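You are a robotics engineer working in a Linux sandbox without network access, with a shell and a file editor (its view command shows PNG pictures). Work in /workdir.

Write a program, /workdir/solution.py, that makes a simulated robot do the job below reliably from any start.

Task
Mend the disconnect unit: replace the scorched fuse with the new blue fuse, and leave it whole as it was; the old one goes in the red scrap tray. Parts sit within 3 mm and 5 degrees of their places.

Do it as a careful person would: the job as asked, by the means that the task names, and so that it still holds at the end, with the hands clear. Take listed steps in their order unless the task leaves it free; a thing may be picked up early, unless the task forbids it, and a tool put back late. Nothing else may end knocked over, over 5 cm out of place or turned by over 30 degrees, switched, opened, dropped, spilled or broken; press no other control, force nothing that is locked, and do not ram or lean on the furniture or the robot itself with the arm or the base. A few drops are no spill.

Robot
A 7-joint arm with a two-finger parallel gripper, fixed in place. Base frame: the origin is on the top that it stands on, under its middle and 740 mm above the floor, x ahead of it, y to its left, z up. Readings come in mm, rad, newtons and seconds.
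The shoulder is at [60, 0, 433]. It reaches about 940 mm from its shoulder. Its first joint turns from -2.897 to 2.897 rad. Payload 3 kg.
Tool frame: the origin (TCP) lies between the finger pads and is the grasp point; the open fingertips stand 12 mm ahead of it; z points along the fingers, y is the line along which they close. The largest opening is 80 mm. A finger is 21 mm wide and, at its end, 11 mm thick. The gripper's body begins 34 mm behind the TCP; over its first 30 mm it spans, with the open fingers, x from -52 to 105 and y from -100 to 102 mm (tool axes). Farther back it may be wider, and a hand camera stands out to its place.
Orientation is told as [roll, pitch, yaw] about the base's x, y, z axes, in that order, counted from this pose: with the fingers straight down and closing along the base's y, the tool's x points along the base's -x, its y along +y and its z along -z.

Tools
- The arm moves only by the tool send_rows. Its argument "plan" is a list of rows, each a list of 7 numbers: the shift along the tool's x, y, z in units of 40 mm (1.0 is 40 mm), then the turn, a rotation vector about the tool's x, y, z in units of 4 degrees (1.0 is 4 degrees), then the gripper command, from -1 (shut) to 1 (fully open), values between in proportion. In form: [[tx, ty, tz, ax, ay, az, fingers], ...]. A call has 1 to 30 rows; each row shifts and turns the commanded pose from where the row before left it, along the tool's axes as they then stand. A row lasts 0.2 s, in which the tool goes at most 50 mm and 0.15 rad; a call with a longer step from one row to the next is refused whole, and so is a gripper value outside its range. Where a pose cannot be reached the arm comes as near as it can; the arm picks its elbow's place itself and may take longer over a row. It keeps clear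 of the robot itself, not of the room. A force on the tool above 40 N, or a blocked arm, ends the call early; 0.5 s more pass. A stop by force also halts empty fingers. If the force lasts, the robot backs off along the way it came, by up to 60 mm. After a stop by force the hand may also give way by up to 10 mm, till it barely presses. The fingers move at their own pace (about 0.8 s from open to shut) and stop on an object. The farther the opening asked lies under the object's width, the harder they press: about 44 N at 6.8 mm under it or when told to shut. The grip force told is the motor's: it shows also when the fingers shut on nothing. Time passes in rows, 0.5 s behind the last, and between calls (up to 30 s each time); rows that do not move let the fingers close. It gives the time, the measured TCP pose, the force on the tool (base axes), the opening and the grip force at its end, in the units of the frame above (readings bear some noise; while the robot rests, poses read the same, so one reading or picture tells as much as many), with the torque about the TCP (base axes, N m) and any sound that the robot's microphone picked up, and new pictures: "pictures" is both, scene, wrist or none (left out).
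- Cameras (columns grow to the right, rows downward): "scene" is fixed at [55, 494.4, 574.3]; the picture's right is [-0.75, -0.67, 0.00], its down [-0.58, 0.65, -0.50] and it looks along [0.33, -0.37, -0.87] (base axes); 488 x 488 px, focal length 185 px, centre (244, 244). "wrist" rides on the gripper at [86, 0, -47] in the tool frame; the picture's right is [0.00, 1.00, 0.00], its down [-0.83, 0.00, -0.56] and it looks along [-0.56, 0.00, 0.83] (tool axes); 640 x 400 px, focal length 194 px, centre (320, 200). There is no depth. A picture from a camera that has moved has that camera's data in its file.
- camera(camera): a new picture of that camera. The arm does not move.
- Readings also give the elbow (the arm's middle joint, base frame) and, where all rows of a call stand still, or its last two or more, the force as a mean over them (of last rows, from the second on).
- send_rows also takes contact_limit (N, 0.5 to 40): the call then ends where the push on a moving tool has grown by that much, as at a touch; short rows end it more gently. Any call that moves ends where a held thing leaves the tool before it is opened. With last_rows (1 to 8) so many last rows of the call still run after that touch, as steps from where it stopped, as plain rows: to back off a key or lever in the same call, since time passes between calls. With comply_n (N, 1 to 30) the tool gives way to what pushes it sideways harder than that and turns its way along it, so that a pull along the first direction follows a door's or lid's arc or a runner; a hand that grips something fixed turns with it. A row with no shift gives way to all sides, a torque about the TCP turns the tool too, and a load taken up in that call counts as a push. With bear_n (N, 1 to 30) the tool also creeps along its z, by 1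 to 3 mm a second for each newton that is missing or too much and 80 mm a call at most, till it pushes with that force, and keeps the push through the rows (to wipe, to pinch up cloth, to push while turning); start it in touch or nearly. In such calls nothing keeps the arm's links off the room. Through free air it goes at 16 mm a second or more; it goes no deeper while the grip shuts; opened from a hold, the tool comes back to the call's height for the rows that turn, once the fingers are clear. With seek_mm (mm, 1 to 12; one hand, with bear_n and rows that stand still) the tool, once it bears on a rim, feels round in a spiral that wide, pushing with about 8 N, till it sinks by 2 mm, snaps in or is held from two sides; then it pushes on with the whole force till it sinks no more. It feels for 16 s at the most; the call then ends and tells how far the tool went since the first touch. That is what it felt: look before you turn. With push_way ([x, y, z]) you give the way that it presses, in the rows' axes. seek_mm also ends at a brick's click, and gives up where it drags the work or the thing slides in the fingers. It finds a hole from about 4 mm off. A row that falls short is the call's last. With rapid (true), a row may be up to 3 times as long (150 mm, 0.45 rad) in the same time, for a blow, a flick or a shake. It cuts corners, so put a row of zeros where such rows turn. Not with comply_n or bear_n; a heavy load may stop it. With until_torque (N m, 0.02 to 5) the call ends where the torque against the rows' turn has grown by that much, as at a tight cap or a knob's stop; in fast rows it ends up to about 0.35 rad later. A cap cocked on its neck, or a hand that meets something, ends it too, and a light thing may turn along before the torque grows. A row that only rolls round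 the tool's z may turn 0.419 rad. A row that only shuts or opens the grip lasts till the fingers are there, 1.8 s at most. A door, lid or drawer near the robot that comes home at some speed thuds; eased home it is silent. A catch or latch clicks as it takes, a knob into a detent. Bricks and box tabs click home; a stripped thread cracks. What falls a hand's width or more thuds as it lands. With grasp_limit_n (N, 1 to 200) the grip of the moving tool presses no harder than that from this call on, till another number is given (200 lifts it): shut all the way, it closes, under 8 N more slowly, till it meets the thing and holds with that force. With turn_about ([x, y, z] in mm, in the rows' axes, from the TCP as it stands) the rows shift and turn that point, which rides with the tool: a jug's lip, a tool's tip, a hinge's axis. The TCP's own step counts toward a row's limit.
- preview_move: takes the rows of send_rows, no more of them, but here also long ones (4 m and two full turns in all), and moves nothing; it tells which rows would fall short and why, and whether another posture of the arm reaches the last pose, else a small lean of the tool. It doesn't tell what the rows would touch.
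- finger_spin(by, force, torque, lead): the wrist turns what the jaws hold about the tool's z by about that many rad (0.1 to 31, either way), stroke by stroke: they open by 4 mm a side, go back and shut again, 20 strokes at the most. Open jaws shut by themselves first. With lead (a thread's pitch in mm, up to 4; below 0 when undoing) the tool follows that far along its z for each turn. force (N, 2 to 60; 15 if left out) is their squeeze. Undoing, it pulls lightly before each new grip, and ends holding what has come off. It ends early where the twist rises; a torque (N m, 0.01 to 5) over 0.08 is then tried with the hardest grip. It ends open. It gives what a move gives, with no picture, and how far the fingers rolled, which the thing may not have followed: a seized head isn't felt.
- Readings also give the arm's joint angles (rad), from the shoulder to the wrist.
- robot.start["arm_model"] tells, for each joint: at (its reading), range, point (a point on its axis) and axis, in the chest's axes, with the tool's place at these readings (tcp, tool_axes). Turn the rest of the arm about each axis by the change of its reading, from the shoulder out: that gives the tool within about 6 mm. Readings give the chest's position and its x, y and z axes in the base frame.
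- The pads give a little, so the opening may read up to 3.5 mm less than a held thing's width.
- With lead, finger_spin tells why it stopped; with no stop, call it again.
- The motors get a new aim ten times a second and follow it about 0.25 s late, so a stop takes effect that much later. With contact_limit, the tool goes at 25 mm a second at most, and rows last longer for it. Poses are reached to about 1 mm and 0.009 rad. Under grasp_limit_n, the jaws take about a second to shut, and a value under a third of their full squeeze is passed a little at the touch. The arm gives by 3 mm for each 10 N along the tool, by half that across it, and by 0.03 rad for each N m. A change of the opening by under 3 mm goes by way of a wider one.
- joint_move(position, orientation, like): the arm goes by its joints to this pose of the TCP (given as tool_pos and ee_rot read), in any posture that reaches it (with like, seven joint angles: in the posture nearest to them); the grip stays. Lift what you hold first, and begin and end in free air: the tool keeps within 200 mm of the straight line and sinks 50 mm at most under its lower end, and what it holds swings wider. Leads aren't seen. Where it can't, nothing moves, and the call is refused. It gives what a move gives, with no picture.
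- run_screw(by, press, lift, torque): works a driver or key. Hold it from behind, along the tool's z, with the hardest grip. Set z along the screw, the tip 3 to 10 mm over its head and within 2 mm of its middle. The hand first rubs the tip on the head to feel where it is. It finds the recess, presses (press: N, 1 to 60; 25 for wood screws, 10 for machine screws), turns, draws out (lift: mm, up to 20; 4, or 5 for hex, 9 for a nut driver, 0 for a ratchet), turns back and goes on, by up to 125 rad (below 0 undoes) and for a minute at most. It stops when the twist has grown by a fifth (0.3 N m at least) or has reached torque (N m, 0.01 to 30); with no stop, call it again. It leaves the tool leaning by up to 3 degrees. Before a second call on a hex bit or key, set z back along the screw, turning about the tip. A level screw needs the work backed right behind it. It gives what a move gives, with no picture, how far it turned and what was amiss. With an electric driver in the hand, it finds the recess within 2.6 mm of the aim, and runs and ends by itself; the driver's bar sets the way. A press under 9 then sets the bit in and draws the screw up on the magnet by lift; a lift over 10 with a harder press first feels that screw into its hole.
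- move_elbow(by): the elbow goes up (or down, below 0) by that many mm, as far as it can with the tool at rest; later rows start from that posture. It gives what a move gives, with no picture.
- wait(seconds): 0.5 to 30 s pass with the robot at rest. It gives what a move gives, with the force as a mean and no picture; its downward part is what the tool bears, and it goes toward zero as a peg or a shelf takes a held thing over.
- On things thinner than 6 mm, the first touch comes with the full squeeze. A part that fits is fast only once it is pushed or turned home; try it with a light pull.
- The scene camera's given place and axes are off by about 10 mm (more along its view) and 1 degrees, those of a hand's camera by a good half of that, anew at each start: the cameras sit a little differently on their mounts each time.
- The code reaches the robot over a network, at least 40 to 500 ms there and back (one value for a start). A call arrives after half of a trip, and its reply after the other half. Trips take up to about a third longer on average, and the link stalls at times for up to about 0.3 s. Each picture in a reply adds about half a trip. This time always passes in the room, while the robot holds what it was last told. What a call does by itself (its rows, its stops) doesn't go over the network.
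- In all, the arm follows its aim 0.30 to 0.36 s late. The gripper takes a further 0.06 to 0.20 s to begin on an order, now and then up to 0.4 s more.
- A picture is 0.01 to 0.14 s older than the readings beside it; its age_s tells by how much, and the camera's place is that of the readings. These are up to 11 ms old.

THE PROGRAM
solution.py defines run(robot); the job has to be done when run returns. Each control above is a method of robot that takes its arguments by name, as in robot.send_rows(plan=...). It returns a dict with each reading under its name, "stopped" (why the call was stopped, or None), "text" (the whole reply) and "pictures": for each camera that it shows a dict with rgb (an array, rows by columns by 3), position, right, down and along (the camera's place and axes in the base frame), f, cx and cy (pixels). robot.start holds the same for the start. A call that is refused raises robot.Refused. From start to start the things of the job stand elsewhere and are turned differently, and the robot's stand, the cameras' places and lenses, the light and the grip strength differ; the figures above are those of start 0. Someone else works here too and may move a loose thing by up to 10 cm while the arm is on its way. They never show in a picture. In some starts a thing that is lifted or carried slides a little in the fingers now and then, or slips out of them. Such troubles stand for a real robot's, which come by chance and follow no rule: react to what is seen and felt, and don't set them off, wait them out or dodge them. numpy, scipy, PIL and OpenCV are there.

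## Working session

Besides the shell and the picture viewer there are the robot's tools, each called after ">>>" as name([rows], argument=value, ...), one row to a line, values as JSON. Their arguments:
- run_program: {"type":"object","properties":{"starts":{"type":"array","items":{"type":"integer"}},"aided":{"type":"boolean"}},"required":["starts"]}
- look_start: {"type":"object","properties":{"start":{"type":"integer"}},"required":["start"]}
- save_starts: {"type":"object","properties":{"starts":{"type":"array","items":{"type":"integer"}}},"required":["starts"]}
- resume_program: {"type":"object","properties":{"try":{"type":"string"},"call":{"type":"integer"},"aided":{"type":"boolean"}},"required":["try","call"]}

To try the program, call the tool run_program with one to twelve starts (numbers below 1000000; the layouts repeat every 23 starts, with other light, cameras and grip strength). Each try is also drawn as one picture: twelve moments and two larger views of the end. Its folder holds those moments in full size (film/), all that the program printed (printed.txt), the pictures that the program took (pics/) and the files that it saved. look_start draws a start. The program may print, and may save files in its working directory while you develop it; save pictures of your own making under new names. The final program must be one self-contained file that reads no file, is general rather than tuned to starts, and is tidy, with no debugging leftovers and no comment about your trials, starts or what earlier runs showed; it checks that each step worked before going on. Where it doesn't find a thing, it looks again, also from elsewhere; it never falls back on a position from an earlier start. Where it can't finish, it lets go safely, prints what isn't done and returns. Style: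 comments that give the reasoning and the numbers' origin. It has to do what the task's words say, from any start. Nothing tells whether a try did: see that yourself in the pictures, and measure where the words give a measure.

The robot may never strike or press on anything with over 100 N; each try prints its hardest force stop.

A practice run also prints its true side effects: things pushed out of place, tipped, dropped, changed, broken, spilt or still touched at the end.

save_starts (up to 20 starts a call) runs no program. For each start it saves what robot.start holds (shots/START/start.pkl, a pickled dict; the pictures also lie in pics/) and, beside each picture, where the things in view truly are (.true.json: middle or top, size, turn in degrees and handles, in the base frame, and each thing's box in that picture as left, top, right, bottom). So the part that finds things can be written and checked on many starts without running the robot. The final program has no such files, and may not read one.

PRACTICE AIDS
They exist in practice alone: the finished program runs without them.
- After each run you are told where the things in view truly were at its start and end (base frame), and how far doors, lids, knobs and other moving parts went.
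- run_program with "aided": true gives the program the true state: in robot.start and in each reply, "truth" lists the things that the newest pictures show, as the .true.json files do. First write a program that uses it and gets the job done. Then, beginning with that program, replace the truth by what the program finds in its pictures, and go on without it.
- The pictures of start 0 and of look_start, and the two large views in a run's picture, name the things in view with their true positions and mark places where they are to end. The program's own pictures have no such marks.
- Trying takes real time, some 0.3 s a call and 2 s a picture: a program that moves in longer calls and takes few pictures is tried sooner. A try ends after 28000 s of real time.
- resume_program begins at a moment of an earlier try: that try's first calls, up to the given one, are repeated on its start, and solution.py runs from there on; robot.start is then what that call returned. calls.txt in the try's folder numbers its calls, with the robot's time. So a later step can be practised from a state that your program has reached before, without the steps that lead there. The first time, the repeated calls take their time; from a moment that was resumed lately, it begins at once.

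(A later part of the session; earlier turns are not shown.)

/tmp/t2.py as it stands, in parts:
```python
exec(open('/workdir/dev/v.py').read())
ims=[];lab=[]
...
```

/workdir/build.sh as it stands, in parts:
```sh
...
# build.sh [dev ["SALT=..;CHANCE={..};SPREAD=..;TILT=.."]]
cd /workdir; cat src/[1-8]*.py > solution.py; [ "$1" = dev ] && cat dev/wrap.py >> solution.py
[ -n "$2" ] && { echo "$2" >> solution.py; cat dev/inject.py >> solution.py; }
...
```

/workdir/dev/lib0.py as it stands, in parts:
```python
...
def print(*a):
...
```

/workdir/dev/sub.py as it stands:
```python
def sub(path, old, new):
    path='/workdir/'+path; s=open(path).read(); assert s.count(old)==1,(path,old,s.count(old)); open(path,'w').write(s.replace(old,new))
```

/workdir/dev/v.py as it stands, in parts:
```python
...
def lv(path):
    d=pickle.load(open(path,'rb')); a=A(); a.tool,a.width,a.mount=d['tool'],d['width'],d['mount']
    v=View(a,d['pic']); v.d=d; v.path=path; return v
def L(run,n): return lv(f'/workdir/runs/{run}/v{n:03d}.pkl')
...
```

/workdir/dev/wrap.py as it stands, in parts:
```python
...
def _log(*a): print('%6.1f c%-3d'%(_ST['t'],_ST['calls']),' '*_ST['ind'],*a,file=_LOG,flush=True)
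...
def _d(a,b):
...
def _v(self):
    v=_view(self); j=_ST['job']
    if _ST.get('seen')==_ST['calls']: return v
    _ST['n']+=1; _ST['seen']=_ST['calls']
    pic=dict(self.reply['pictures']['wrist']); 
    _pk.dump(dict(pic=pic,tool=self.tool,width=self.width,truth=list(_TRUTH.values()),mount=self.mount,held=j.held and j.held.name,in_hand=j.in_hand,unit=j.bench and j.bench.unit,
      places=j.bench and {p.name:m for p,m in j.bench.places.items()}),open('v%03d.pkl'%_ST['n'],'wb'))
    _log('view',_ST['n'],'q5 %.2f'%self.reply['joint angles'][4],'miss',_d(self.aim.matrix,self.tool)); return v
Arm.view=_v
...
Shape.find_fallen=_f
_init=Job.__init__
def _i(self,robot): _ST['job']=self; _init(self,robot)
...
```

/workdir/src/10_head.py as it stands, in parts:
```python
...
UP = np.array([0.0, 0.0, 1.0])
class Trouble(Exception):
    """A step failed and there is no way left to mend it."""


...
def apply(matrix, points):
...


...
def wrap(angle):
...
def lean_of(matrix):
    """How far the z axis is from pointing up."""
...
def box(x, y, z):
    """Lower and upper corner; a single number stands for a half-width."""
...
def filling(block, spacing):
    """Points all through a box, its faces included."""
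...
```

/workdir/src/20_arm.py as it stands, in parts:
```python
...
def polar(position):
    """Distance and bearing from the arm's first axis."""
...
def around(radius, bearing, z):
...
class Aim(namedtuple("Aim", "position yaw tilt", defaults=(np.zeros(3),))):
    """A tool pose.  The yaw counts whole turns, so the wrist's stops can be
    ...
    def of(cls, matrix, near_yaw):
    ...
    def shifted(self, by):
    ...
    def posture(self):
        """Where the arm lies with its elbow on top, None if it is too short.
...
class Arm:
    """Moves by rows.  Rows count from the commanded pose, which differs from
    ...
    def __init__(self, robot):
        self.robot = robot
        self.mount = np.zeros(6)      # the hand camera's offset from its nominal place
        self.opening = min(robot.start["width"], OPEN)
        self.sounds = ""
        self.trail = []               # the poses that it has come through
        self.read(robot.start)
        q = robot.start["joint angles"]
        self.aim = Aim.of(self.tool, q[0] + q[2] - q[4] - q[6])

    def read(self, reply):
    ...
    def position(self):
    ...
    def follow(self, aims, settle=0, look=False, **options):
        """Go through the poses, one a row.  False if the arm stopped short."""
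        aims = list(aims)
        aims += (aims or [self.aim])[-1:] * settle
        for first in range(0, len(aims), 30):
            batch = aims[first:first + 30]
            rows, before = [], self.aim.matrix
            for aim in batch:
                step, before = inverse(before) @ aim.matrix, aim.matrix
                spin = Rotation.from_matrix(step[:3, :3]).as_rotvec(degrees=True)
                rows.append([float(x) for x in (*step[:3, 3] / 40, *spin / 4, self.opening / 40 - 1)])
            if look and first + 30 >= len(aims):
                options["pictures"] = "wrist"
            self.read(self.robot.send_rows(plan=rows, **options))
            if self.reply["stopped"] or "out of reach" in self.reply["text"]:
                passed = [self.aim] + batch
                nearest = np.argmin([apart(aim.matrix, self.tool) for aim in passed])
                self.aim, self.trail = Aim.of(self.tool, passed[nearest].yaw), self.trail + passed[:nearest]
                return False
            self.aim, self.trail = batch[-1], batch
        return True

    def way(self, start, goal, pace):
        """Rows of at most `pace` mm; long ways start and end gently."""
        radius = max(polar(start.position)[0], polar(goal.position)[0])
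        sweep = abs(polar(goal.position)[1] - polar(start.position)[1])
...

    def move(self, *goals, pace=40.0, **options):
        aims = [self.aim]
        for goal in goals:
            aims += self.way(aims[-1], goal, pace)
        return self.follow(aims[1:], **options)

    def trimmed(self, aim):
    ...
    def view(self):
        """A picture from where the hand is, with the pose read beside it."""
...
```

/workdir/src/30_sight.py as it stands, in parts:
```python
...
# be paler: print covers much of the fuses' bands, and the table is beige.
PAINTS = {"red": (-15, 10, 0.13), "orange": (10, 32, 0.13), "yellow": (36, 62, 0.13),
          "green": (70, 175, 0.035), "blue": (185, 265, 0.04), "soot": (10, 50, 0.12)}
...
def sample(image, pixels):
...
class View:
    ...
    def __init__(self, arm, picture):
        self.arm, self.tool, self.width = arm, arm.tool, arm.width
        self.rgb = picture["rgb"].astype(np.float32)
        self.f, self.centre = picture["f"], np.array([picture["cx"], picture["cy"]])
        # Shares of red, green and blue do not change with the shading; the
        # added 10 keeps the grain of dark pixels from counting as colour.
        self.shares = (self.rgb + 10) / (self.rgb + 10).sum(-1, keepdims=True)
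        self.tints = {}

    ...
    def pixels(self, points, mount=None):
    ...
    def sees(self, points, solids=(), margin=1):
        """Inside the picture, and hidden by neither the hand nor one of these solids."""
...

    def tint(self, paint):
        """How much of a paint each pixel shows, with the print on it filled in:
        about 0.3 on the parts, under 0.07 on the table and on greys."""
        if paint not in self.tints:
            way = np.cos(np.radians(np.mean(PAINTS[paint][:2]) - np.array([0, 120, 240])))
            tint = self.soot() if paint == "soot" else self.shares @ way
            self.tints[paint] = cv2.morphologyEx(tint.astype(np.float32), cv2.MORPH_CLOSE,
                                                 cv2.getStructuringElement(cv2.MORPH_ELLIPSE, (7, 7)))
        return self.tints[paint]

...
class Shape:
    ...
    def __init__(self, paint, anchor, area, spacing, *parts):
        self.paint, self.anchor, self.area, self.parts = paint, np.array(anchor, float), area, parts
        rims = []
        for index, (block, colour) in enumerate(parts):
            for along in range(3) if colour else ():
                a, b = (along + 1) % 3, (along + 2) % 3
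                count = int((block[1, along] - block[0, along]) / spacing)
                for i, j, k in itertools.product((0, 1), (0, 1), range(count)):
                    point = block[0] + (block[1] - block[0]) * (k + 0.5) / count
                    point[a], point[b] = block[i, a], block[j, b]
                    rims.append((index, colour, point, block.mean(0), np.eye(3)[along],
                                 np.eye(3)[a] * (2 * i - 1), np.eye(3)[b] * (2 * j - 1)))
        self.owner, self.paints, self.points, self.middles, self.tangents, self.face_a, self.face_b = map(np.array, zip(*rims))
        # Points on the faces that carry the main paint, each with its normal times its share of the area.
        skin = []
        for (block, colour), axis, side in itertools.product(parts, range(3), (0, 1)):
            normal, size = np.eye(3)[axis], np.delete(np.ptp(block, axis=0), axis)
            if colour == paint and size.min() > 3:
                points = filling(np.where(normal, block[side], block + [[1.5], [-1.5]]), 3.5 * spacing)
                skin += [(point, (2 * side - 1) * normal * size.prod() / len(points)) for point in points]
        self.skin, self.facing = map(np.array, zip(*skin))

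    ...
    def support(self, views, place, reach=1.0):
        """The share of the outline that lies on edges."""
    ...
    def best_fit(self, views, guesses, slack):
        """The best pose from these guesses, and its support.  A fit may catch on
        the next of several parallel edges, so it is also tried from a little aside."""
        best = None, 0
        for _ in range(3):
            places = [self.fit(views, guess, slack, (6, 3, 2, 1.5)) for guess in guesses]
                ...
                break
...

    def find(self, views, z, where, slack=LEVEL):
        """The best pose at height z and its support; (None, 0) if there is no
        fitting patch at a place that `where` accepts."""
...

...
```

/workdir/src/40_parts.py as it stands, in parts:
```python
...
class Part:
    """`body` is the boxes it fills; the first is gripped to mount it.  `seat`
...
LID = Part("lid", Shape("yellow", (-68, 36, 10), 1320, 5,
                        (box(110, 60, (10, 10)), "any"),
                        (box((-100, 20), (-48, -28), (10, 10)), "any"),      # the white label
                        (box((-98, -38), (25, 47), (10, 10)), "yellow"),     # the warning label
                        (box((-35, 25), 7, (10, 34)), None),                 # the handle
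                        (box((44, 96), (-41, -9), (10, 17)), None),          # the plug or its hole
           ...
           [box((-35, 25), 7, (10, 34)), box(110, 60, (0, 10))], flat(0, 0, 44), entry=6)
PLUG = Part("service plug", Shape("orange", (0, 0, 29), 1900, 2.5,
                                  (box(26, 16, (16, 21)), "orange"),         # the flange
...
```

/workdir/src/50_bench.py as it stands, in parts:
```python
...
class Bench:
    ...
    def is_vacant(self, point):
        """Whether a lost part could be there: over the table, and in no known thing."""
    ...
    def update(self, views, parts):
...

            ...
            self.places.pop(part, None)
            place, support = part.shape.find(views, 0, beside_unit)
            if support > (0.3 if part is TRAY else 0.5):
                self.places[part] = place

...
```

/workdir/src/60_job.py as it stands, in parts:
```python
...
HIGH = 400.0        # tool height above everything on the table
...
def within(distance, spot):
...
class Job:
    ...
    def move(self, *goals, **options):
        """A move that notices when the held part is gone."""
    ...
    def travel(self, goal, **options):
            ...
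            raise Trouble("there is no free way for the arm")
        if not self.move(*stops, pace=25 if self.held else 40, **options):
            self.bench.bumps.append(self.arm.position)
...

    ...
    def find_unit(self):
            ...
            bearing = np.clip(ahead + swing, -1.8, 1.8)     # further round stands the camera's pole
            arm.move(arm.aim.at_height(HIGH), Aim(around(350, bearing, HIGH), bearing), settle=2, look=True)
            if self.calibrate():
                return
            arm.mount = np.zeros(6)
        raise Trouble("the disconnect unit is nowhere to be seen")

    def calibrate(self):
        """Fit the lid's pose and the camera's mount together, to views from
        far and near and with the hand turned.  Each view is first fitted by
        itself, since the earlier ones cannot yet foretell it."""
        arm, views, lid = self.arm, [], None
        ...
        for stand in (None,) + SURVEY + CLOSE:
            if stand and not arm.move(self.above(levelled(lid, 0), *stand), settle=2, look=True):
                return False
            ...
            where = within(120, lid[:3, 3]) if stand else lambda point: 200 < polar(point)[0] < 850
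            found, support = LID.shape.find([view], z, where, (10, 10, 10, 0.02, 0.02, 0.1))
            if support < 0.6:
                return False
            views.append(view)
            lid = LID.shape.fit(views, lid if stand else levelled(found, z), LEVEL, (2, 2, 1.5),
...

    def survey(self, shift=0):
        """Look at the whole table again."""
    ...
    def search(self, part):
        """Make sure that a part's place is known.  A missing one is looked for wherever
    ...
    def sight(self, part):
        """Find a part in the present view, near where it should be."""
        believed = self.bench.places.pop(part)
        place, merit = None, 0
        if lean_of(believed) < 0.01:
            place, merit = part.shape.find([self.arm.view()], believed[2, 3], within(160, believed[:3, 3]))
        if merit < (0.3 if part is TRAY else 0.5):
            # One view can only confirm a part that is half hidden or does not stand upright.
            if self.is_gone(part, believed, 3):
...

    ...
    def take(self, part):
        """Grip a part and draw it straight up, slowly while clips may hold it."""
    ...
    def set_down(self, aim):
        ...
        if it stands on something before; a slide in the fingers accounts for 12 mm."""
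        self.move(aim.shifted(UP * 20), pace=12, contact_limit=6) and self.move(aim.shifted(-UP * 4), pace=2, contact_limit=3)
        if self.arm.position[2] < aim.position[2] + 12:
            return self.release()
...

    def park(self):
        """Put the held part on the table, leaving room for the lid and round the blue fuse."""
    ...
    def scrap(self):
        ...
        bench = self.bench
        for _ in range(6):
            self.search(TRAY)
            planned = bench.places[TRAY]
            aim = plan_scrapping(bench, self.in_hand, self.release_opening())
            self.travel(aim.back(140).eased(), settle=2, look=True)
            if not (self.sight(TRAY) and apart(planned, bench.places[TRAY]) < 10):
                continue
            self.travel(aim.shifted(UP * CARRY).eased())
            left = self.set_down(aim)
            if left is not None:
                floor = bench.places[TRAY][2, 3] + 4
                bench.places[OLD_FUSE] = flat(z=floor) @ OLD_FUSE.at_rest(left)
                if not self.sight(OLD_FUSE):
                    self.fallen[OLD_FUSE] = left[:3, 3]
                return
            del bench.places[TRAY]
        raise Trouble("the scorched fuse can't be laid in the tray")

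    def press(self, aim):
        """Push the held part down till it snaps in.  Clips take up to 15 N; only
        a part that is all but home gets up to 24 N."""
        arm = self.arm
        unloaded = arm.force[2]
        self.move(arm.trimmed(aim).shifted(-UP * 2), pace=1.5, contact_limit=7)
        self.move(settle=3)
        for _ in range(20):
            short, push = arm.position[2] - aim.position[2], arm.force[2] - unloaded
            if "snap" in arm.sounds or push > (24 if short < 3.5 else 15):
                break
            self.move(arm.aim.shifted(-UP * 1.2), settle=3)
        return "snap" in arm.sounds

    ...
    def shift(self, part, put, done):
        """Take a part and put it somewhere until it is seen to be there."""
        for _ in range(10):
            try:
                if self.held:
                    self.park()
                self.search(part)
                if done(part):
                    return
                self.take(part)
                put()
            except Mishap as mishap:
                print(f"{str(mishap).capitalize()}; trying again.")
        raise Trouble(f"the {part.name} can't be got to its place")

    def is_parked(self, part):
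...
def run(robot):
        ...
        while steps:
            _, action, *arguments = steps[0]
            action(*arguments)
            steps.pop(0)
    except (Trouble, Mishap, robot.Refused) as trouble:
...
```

```bash
cd /workdir && cp -r src /tmp/src_v4 && cat > /tmp/ed.py <<'E'
exec(open('/workdir/dev/sub.py').read())
# white balance
sub('src/20_arm.py','''        self.mount = np.zeros(6)      # the hand camera's offset from its nominal place
''','''        self.mount = np.zeros(6)      # the hand camera's offset from its nominal place
        self.gains = np.ones(3)       # and its white balance
''')
sub('src/30_sight.py','''self.rgb = picture["rgb"].astype(np.float32)''','''self.rgb = (picture["rgb"] * arm.gains).astype(np.float32)''')
sub('src/30_sight.py','''"yellow": (36, 62, 0.13)''','''"yellow": (34, 68, 0.13)''')
sub('src/30_sight.py','''    def tint(self, paint):
''','''    def colour_at(self, points):
        """The typical colour of the points that show, with green as 1."""
        colours = sample(self.rgb, self.pixels(points))[self.sees(points)] + 1
        return np.median(colours / colours[:, 1:2], axis=0)

    def tint(self, paint):
''')
sub('src/30_sight.py','''block + [[1.5], [-1.5]]), 3.5 * spacing)''','''block + np.c_[[0.8, -0.8]] * spacing), 3.5 * spacing)''')
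sub('src/40_parts.py','''PLUG = Part(''','''LID_GREY = np.array([1.034, 1, 0.982])      # as an average camera sees it
PLUG = Part(''')
sub('src/60_job.py','''            found, support = LID.shape.find([view], z, where, (10, 10, 10, 0.02, 0.02, 0.1))
            if support < 0.6:
                return False
''','''            found, merit = LID.shape.find([view], z, where, (10, 10, 10, 0.02, 0.02, 0.1))
            if merit < 0.6:
                return False
            if not stand:
                arm.gains = LID_GREY / view.colour_at(apply(found, filling(box(100, 50, (10, 10)), 8)))
''')
sub('src/60_job.py','''            arm.mount = np.zeros(6)
''','''            arm.mount, arm.gains = np.zeros(6), np.ones(3)
''')
sub('src/60_job.py','''        """Fit the lid's pose and the camera's mount together, to views from
        far and near and with the hand turned.  Each view is first fitted by
        itself, since the earlier ones cannot yet foretell it."""''','''        """Balance the colours on the lid's grey, and fit its pose and the camera's mount
        together, to views from far and near and with the hand turned.  Each view is
        first fitted by itself, since the earlier ones cannot yet foretell it."""''')
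sub('src/50_bench.py','''            place, support = part.shape.find(views, 0, beside_unit)
            if support > (''','''            place, merit = part.shape.find(views, 0, beside_unit)
            if merit > (''')
sub('src/30_sight.py','"""The best pose from these guesses, and its support.','"""The best pose from these guesses, and its merit.')
sub('src/30_sight.py','"""The best pose at height z and its support;','"""The best pose at height z and its merit;')
# sight
sub('src/60_job.py','''        believed = self.bench.places.pop(part)
        place, merit = None, 0
        if lean_of(believed) < 0.01:
            place, merit = part.shape.find([self.arm.view()], believed[2, 3], within(160, believed[:3, 3]))
''','''        believed = self.bench.places.pop(part)
        place, merit, near = None, 0, within(130, apply(believed, part.shape.anchor))
        if lean_of(believed) < 0.01:
            place, merit = part.shape.find([self.arm.view()], believed[2, 3],
                                           lambda point: near(point) and self.bench.is_vacant(point + UP * 8))
''')
# posture
sub('src/20_arm.py','''    def move(self, *goals, pace=40.0, **options):
        aims = [self.aim]
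        for goal in goals:
            aims += self.way(aims[-1], goal, pace)
        return self.follow(aims[1:], **options)
''','''    def move(self, *goals, pace=40.0, far=False, **options):
        """Go through the goals.  The elbow drifts aside as the hand swings, till a
        joint meets its stop; on a `far` way it is raised again after each radian."""
        aims, swing = [], 0
        for start, goal in zip((self.aim,) + goals, goals):
            for aim in self.way(start, goal, pace):
                if far and (swing > 1 or not aims):
                    if not self.follow(aims):
                        return False
                    self.raise_elbow()
                    aims, swing = [], 0
                swing += abs(aim.yaw - start.yaw) + abs(polar(aim.position)[1] - polar(start.position)[1])
                aims, start = aims + [aim], aim
        return self.follow(aims, **options)

    def twist(self):
        """How far the last joint is from where it would be with the elbow on top."""
        planned = self.aim.posture()
        return abs(self.reply["joint angles"][6] - planned.joint7) if planned else 0

    def raise_elbow(self):
        if self.twist() > 0.3:
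            self.read(self.robot.move_elbow(by=150))
''')
sub('src/20_arm.py','''            self.aim, self.trail = batch[-1], batch
        return True
''','''            self.aim, self.trail = batch[-1], batch
        # Near a joint's stop it may fall a little short without a word.  It gives by 0.3 mm a newton.
        if settle > 1 and np.linalg.norm(self.position - self.aim.position) > 4 + 0.35 * np.linalg.norm(self.force):
            self.aim = Aim.of(self.tool, self.aim.yaw)
        return True
''')
sub('src/60_job.py','''pace=25 if self.held else 40, **options):''','''pace=25 if self.held else 40, far=True, **options):''')
sub('src/60_job.py','''Aim(around(350, bearing, HIGH), bearing), settle=2, look=True)''','''Aim(around(350, bearing, HIGH), bearing), far=True, settle=2, look=True)''')
sub('src/60_job.py','''*stand), settle=2, look=True):''','''*stand), far=True, settle=2, look=True):''')
# yielding press
sub('src/60_job.py','''        a part that is all but home gets up to 24 N."""
        arm = self.arm
        unloaded = arm.force[2]
''','''        a part that is all but home gets up to 24 N.  The hand follows where the
        seat pushes it aside, by two thirds of what the arm gives."""
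        arm = self.arm
        unloaded = arm.force
''')
sub('src/60_job.py','''            short, push = arm.position[2] - aim.position[2], arm.force[2] - unloaded
''','''            short, (*aside, push) = arm.position[2] - aim.position[2], arm.force - unloaded
''')
sub('src/60_job.py','''arm.aim.shifted(-UP * 1.2), settle=3)''','''arm.aim.shifted(np.r_[0.1 * np.array(aside), -1.2]), settle=3)''')
# dev
sub('dev/wrap.py',"mount=self.mount,held","mount=self.mount,gains=self.gains,held")
sub('dev/wrap.py',"'q5 %.2f'%self.reply['joint angles'][4],","'q5 %.2f twist %.2f'%(self.reply['joint angles'][4],self.twist()),")
sub('dev/wrap.py',"_init=Job.__init__",'''_re=Arm.raise_elbow
def _e(self):
    t=self.twist(); m=_d(self.aim.matrix,self.tool); _re(self)
    if t>0.3: _log('elbow %.2f -> %.2f'%(t,self.twist()),'q6 %.2f'%self.reply['joint angles'][5],m,_d(self.aim.matrix,self.tool))
Arm.raise_elbow=_e
_init=Job.__init__''')
sub('dev/v.py',"d['width'],d['mount']\n","d['width'],d['mount']; a.gains=d.get('gains',np.ones(3))\n")
E
python /tmp/ed.py && OMP_NUM_THREADS=1 python /tmp/t2.py | cut -c1-200 && ./build.sh dev
```

```text
024_start26 1 merit 0.93 support 0.93 [0.11 0.11 0.15 0.15 0.22 0.22 0.22 0.22 0.23 0.23 0.23 0.23 0.23 0.23 0.25 0.25] [183. 181.  83.]
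024_start26 2 merit 0.96 support 0.96 [0.1  0.1  0.13 0.13 0.28 0.28 0.28 0.28 0.29 0.29 0.3  0.3  0.31 0.31 0.33 0.33] [197. 194.  56.]
024_start23 1 merit 0.96 support 0.96 [0.27 0.27 0.27 0.27 0.27 0.27 0.28 0.28 0.29 0.29 0.3  0.3  0.3  0.3  0.35 0.35] [172. 155.  70.]
024_start28 1 merit 0.95 support 0.95 [0.19 0.19 0.23 0.23 0.26 0.26 0.26 0.26 0.26 0.26 0.27 0.27 0.27 0.27 0.29 0.29] [201. 169.  56.]
024_start25 1 merit 0.95 support 0.95 [0.28 0.28 0.31 0.31 0.31 0.31 0.32 0.32 0.33 0.33 0.38 0.38 0.39 0.39 0.41 0.41] [195. 179. 125.]
024_start27 1 merit 0.79 support 0.79 [0.21 0.21 0.22 0.22 0.25 0.25 0.25 0.25 0.28 0.28 0.29 0.29 0.32 0.32 0.32 0.32] [211. 174.  82.]
1525 solution.py
```

```bash
cd /workdir && cat > /tmp/ed.py <<'E'
exec(open('/workdir/dev/sub.py').read())
sub('src/60_job.py','''        for _ in range(10):
            try:
                if self.held:
                    self.park()
                self.search(part)
                if done(part):
                    return
                self.take(part)
                put()
            except Mishap as mishap:
                print(f"{str(mishap).capitalize()}; trying again.")
        raise Trouble(f"the {part.name} can't be got to its place")
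''','''        for _ in range(6):
            if self.held:
                self.park()
            self.search(part)
            if done(part):
                return
            self.take(part)
            put()
        raise Trouble(f"the {part.name} can't be got to its place")

    def persist(self, step, *arguments):
        """Do a step, beginning again after each mishap.  Where there seems to be
        no way on, the table may have changed, so it is surveyed first."""
        patience, stuck = 12, False
        while True:
            try:
                if stuck and self.bench:
                    self.survey()
                return step(*arguments)
            except (Mishap, Trouble) as trouble:
                stuck = isinstance(trouble, Trouble)
                patience -= 5 if stuck else 1
                if patience <= 0:
                    raise
                print(f"{str(trouble).capitalize()}; trying again.")
''')
sub('src/60_job.py','''            _, action, *arguments = steps[0]
            action(*arguments)
''','''            job.persist(*steps[0][1:])
''')
sub('src/10_head.py','"""A step failed and there is no way left to mend it."""','"""There seems to be no way to go on with a step."""')
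sub('src/60_job.py','''        self.move(aim.shifted(UP * 20), pace=12, contact_limit=6) and self.move(aim.shifted(-UP * 4), pace=2, contact_limit=3)
''','''        if self.move(aim.shifted(UP * 20), pace=12, contact_limit=6):
            self.move(aim.shifted(-UP * 4), pace=2, contact_limit=3)
''')
E
python /tmp/ed.py && ./build.sh dev
```

```text
1538 solution.py
```

>>> run_program(starts=[24,25,26,28,30,35,36,37,38,39,40,41], aided=true)

```text
start 24: the program ran to its end; ended at 216 s after 70 calls; force stops 0; side effects: none; picture: runs/028_start24/film.png
truly, at the start (base frame, mm): blue fuse middle [374.0, 443.0, 15.0], turned -98.0 degrees; grey lid middle [431.0, 247.0, 61.0], turned 45.0 degrees; orange service plug middle [499.0, 279.0, 63.0], turned 45.0 degrees; red scrap tray top [244.0, 239.0, 4.0], turned 46.0 degrees; leaflet middle [83.0, 431.0, 133.0], turned 40.0 degrees
truly, at the end (base frame, mm): blue fuse middle [374.0, 442.0, 15.0], turned -98.0 degrees; grey lid middle [450.0, 392.0, 52.0], turned 34.0 degrees; orange service plug middle [553.0, 414.0, 23.0], turned 45.0 degrees; scorched fuse middle [403.0, 219.0, 31.0], turned 45.0 degrees; red scrap tray top [244.0, 239.0, 4.0], turned 46.0 degrees; green fuse middle [523.0, 495.0, 15.0], turned 45.0 degrees; yellow fuse middle [636.0, 382.0, 15.0], turned 45.0 degrees; red scrap tray middle [244.0, 239.0, 18.0], turned 46.0 degrees; leaflet middle [83.0, 431.0, 133.0], turned 40.0 degrees
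The arm was stopped on its way; trying again.
The arm was stopped on its way; trying again.
The arm was stopped on its way; trying again.
The arm was stopped on its way; trying again.
The arm was stopped on its way; trying again.
The arm was stopped on its way; trying again.
The arm was stopped on its way; trying again.
The arm was stopped on its way; trying again.
Stopped: there is no free way for the arm.  Not done: take the lid off; scrap the scorched fuse; fit the blue fuse; put the lid back; put the service plug back.

start 25: the program ran to its end; ended at 325 s after 109 calls; force stops 0; side effects: none; picture: runs/028_start25/film.png
truly, at the start (base frame, mm): blue fuse middle [587.0, 445.0, 15.0], turned 47.0 degrees; grey lid middle [431.0, 247.0, 61.0], turned 45.0 degrees; orange service plug middle [499.0, 279.0, 63.0], turned 45.0 degrees; red scrap tray top [296.0, 340.0, 4.0], turned 25.0 degrees; leaflet middle [113.0, 448.0, 133.0], turned 44.0 degrees; red scrap tray middle [296.0, 340.0, 18.0], turned 25.0 degrees
truly, at the end (base frame, mm): grey lid middle [431.0, 247.0, 61.0], turned 45.0 degrees; orange service plug middle [499.0, 279.0, 63.0], turned 45.0 degrees; scorched fuse middle [297.0, 340.0, 19.0], turned 25.0 degrees; red scrap tray top [296.0, 340.0, 4.0], turned 25.0 degrees; yellow fuse middle [636.0, 382.0, 15.0], turned 45.0 degrees; red scrap tray middle [296.0, 340.0, 18.0], turned 25.0 degrees; green fuse middle [523.0, 495.0, 15.0], turned 45.0 degrees; leaflet middle [113.0, 448.0, 133.0], turned 44.0 degrees

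start 26: the program ran to its end; ended at 313 s after 112 calls; force stops 0; side effects: none; picture: runs/028_start26/film.png
truly, at the start (base frame, mm): blue fuse middle [195.0, 715.0, 15.0], turned -3.0 degrees; grey lid middle [230.0, 480.0, 61.0], turned 90.0 degrees; orange service plug middle [255.0, 550.0, 63.0], turned 90.0 degrees; red scrap tray top [83.0, 374.0, 4.0], turned 98.0 degrees; red scrap tray middle [83.0, 374.0, 18.0], turned 98.0 degrees
truly, at the end (base frame, mm): grey lid middle [230.0, 480.0, 61.0], turned 90.0 degrees; orange service plug middle [255.0, 550.0, 63.0], turned 90.0 degrees; scorched fuse middle [82.0, 374.0, 19.0], turned 97.0 degrees; yellow fuse middle [280.0, 720.0, 15.0], turned 90.0 degrees; green fuse middle [120.0, 720.0, 15.0], turned 90.0 degrees; red scrap tray middle [83.0, 374.0, 18.0], turned 98.0 degrees; leaflet middle [-144.0, 497.0, 133.0], turned 103.0 degrees

start 28: the program ran to its end; ended at 541 s after 159 calls; force stops 0; side effects: none; picture: runs/028_start28/film.png
truly, at the start (base frame, mm): blue fuse middle [329.0, 545.0, 15.0], turned -66.0 degrees; grey lid middle [361.0, 318.0, 61.0], turned 45.0 degrees; orange service plug middle [428.0, 350.0, 63.0], turned 45.0 degrees; red scrap tray top [240.0, 432.0, 4.0], turned 39.0 degrees; leaflet middle [117.0, 614.0, 133.0], turned 34.0 degrees; red scrap tray middle [240.0, 432.0, 18.0], turned 39.0 degrees; green fuse middle [453.0, 566.0, 15.0], turned 45.0 degrees; yellow fuse middle [566.0, 453.0, 15.0], turned 45.0 degrees
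truly, at the end (base frame, mm): grey lid middle [361.0, 318.0, 61.0], turned 45.0 degrees; orange service plug middle [428.0, 350.0, 63.0], turned -135.0 degrees; scorched fuse middle [251.0, 417.0, 19.0], turned 39.0 degrees; red scrap tray top [240.0, 431.0, 4.0], turned 39.0 degrees; yellow fuse middle [566.0, 453.0, 15.0], turned 45.0 degrees; red scrap tray middle [240.0, 431.0, 18.0], turned 39.0 degrees; green fuse middle [453.0, 566.0, 15.0], turned 45.0 degrees; leaflet middle [117.0, 614.0, 133.0], turned 34.0 degrees
The scorched fuse slipped out of the fingers; trying again.
The arm was stopped on its way; trying again.

start 30: the program ran to its end; ended at 319 s after 127 calls; force stops 0; side effects: none; picture: runs/028_start30/film.png
truly, at the start (base frame, mm): blue fuse middle [399.0, 371.0, 15.0], turned -23.0 degrees; grey lid middle [467.0, 212.0, 61.0], turned 45.0 degrees; orange service plug middle [534.0, 244.0, 63.0], turned 45.0 degrees; red scrap tray top [270.0, 241.0, 4.0], turned 42.0 degrees
truly, at the end (base frame, mm): grey lid middle [467.0, 212.0, 61.0], turned 45.0 degrees; orange service plug middle [534.0, 244.0, 63.0], turned 45.0 degrees; scorched fuse middle [268.0, 239.0, 19.0], turned 42.0 degrees; red scrap tray top [270.0, 241.0, 4.0], turned 42.0 degrees; yellow fuse middle [672.0, 346.0, 15.0], turned 45.0 degrees; green fuse middle [559.0, 460.0, 15.0], turned 45.0 degrees; red scrap tray middle [270.0, 241.0, 18.0], turned 42.0 degrees; leaflet middle [238.0, 538.0, 133.0], turned 30.0 degrees

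start 35: the program ran to its end; ended at 296 s after 101 calls; force stops 0; side effects: none; picture: runs/028_start35/film.png
truly, at the start (base frame, mm): blue fuse middle [448.0, 408.0, 15.0], turned -97.0 degrees; grey lid middle [431.0, 247.0, 61.0], turned 45.0 degrees; orange service plug middle [499.0, 279.0, 63.0], turned 45.0 degrees; red scrap tray top [274.0, 298.0, 4.0], turned 36.0 degrees
truly, at the end (base frame, mm): blue fuse middle [403.0, 219.0, 31.0], turned -135.0 degrees; grey lid middle [-24.0, 344.0, 17.0], turned 30.0 degrees; orange service plug middle [571.0, 431.0, 23.0], turned 45.0 degrees; scorched fuse middle [274.0, 298.0, 19.0], turned 36.0 degrees; red scrap tray top [274.0, 298.0, 4.0], turned 36.0 degrees; red scrap tray middle [274.0, 298.0, 18.0], turned 36.0 degrees; leaflet middle [247.0, 600.0, 133.0], turned 57.0 degrees
The arm was stopped on its way; trying again.
The arm was stopped on its way; trying again.
The arm was stopped on its way; trying again.
The arm was stopped on its way; trying again.
There is no free way for the arm; trying again.
The arm was stopped on its way; trying again.
Stopped: there is no free way for the arm.  Not done: put the lid back; put the service plug back.

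start 36: the program ran to its end; ended at 296 s after 123 calls; force stops 0; side effects: none; picture: runs/028_start36/film.png
truly, at the start (base frame, mm): blue fuse middle [599.0, 42.0, 15.0], turned -83.0 degrees; grey lid middle [537.0, 141.0, 61.0], turned 45.0 degrees; orange service plug middle [605.0, 173.0, 63.0], turned 45.0 degrees; red scrap tray top [392.0, 234.0, 4.0], turned 66.0 degrees; red scrap tray middle [392.0, 234.0, 18.0], turned 66.0 degrees; leaflet middle [343.0, 460.0, 133.0], turned 46.0 degrees; green fuse middle [629.0, 389.0, 15.0], turned 45.0 degrees; yellow fuse middle [743.0, 276.0, 15.0], turned 45.0 degrees
truly, at the end (base frame, mm): grey lid middle [537.0, 141.0, 61.0], turned 45.0 degrees; orange service plug middle [605.0, 173.0, 63.0], turned 45.0 degrees; scorched fuse middle [391.0, 234.0, 19.0], turned 66.0 degrees; red scrap tray top [392.0, 234.0, 4.0], turned 66.0 degrees; yellow fuse middle [743.0, 276.0, 15.0], turned 45.0 degrees; green fuse middle [629.0, 389.0, 15.0], turned 45.0 degrees; red scrap tray middle [392.0, 234.0, 18.0], turned 66.0 degrees; leaflet middle [343.0, 460.0, 133.0], turned 46.0 degrees

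start 37: the program ran to its end; ended at 293 s after 113 calls; force stops 0; side effects: none; picture: runs/028_start37/film.png
truly, at the start (base frame, mm): blue fuse middle [707.0, 354.0, 15.0], turned 76.0 degrees; grey lid middle [537.0, 141.0, 61.0], turned 45.0 degrees; orange service plug middle [605.0, 173.0, 63.0], turned 45.0 degrees; red scrap tray top [415.0, 233.0, 4.0], turned 42.0 degrees; red scrap tray middle [415.0, 233.0, 18.0], turned 42.0 degrees; yellow fuse middle [743.0, 276.0, 15.0], turned 45.0 degrees
truly, at the end (base frame, mm): grey lid middle [537.0, 141.0, 61.0], turned 45.0 degrees; orange service plug middle [605.0, 173.0, 63.0], turned 45.0 degrees; scorched fuse middle [416.0, 235.0, 19.0], turned 42.0 degrees; red scrap tray top [415.0, 233.0, 4.0], turned 42.0 degrees; yellow fuse middle [743.0, 276.0, 15.0], turned 45.0 degrees; red scrap tray middle [415.0, 233.0, 18.0], turned 42.0 degrees; green fuse middle [629.0, 389.0, 15.0], turned 45.0 degrees; leaflet middle [358.0, 490.0, 133.0], turned 59.0 degrees

start 38: the program ran to its end; ended at 294 s after 112 calls; force stops 0; side effects: none; picture: runs/028_start38/film.png
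truly, at the start (base frame, mm): blue fuse middle [603.0, 172.0, 15.0], turned 42.0 degrees; grey lid middle [467.0, 141.0, 61.0], turned 45.0 degrees; orange service plug middle [534.0, 173.0, 63.0], turned 45.0 degrees; red scrap tray top [288.0, 212.0, 4.0], turned 26.0 degrees; yellow fuse middle [672.0, 276.0, 15.0], turned 45.0 degrees; red scrap tray middle [288.0, 212.0, 18.0], turned 26.0 degrees; green fuse middle [559.0, 389.0, 15.0], turned 45.0 degrees
truly, at the end (base frame, mm): grey lid middle [467.0, 141.0, 61.0], turned 45.0 degrees; orange service plug middle [534.0, 173.0, 63.0], turned 45.0 degrees; scorched fuse middle [288.0, 212.0, 19.0], turned 25.0 degrees; red scrap tray top [288.0, 212.0, 4.0], turned 26.0 degrees; yellow fuse middle [672.0, 276.0, 15.0], turned 45.0 degrees; green fuse middle [559.0, 389.0, 15.0], turned 45.0 degrees; red scrap tray middle [288.0, 212.0, 18.0], turned 26.0 degrees; leaflet middle [237.0, 447.0, 133.0], turned 43.0 degrees

start 39: the program ran to its end; ended at 323 s after 136 calls; force stops 0; side effects: none; picture: runs/028_start39/film.png
truly, at the start (base frame, mm): blue fuse middle [293.0, 632.0, 15.0], turned -141.0 degrees; grey lid middle [330.0, 430.0, 61.0], turned 90.0 degrees; orange service plug middle [355.0, 500.0, 63.0], turned 90.0 degrees; red scrap tray top [157.0, 428.0, 4.0], turned 84.0 degrees; leaflet middle [-24.0, 466.0, 133.0], turned 88.0 degrees; red scrap tray middle [157.0, 428.0, 18.0], turned 84.0 degrees
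truly, at the end (base frame, mm): grey lid middle [330.0, 430.0, 61.0], turned 90.0 degrees; orange service plug middle [355.0, 500.0, 63.0], turned 90.0 degrees; scorched fuse middle [157.0, 427.0, 19.0], turned 83.0 degrees; red scrap tray top [157.0, 428.0, 4.0], turned 84.0 degrees; yellow fuse middle [380.0, 670.0, 15.0], turned 90.0 degrees; green fuse middle [220.0, 670.0, 15.0], turned 90.0 degrees; red scrap tray middle [157.0, 428.0, 18.0], turned 84.0 degrees; leaflet middle [-24.0, 466.0, 133.0], turned 88.0 degrees

start 40: the program ran to its end; ended at 302 s after 120 calls; force stops 0; side effects: none; picture: runs/028_start40/film.png
truly, at the start (base frame, mm): blue fuse middle [616.0, -157.0, 15.0], turned -1.0 degrees; grey lid middle [380.0, -180.0, 61.0], turned 0.0 degrees; orange service plug middle [450.0, -205.0, 63.0], turned 0.0 degrees; red scrap tray top [265.0, -28.0, 4.0], turned 0.0 degrees; leaflet middle [442.0, 159.0, 133.0], turned 0.0 degrees; green fuse middle [620.0, -70.0, 15.0], turned 0.0 degrees; red scrap tray middle [265.0, -28.0, 18.0], turned 0.0 degrees
truly, at the end (base frame, mm): grey lid middle [380.0, -180.0, 61.0], turned 0.0 degrees; orange service plug middle [450.0, -205.0, 63.0], turned 0.0 degrees; scorched fuse middle [267.0, -29.0, 19.0], turned 1.0 degrees; red scrap tray top [265.0, -28.0, 4.0], turned 0.0 degrees; yellow fuse middle [620.0, -230.0, 15.0], turned 0.0 degrees; green fuse middle [620.0, -70.0, 15.0], turned 0.0 degrees; red scrap tray middle [265.0, -28.0, 18.0], turned 0.0 degrees; leaflet middle [442.0, 159.0, 133.0], turned 0.0 degrees

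start 41: the program ran to its end; ended at 380 s after 142 calls; force stops 0; side effects: none; picture: runs/028_start41/film.png
truly, at the start (base frame, mm): blue fuse middle [332.0, 727.0, 15.0], turned 147.0 degrees; grey lid middle [330.0, 380.0, 61.0], turned 90.0 degrees; orange service plug middle [355.0, 450.0, 63.0], turned 90.0 degrees; red scrap tray top [162.0, 349.0, 4.0], turned 94.0 degrees; leaflet middle [-33.0, 460.0, 133.0], turned 86.0 degrees; red scrap tray middle [162.0, 349.0, 18.0], turned 94.0 degrees; green fuse middle [220.0, 620.0, 15.0], turned 90.0 degrees
truly, at the end (base frame, mm): grey lid middle [330.0, 380.0, 61.0], turned 90.0 degrees; orange service plug middle [355.0, 450.0, 63.0], turned 90.0 degrees; scorched fuse middle [160.0, 347.0, 19.0], turned 93.0 degrees; red scrap tray top [162.0, 349.0, 4.0], turned 94.0 degrees; yellow fuse middle [380.0, 620.0, 15.0], turned 90.0 degrees; green fuse middle [220.0, 620.0, 15.0], turned 90.0 degrees; red scrap tray middle [162.0, 349.0, 18.0], turned 94.0 degrees; leaflet middle [-33.0, 460.0, 133.0], turned 86.0 degrees
```

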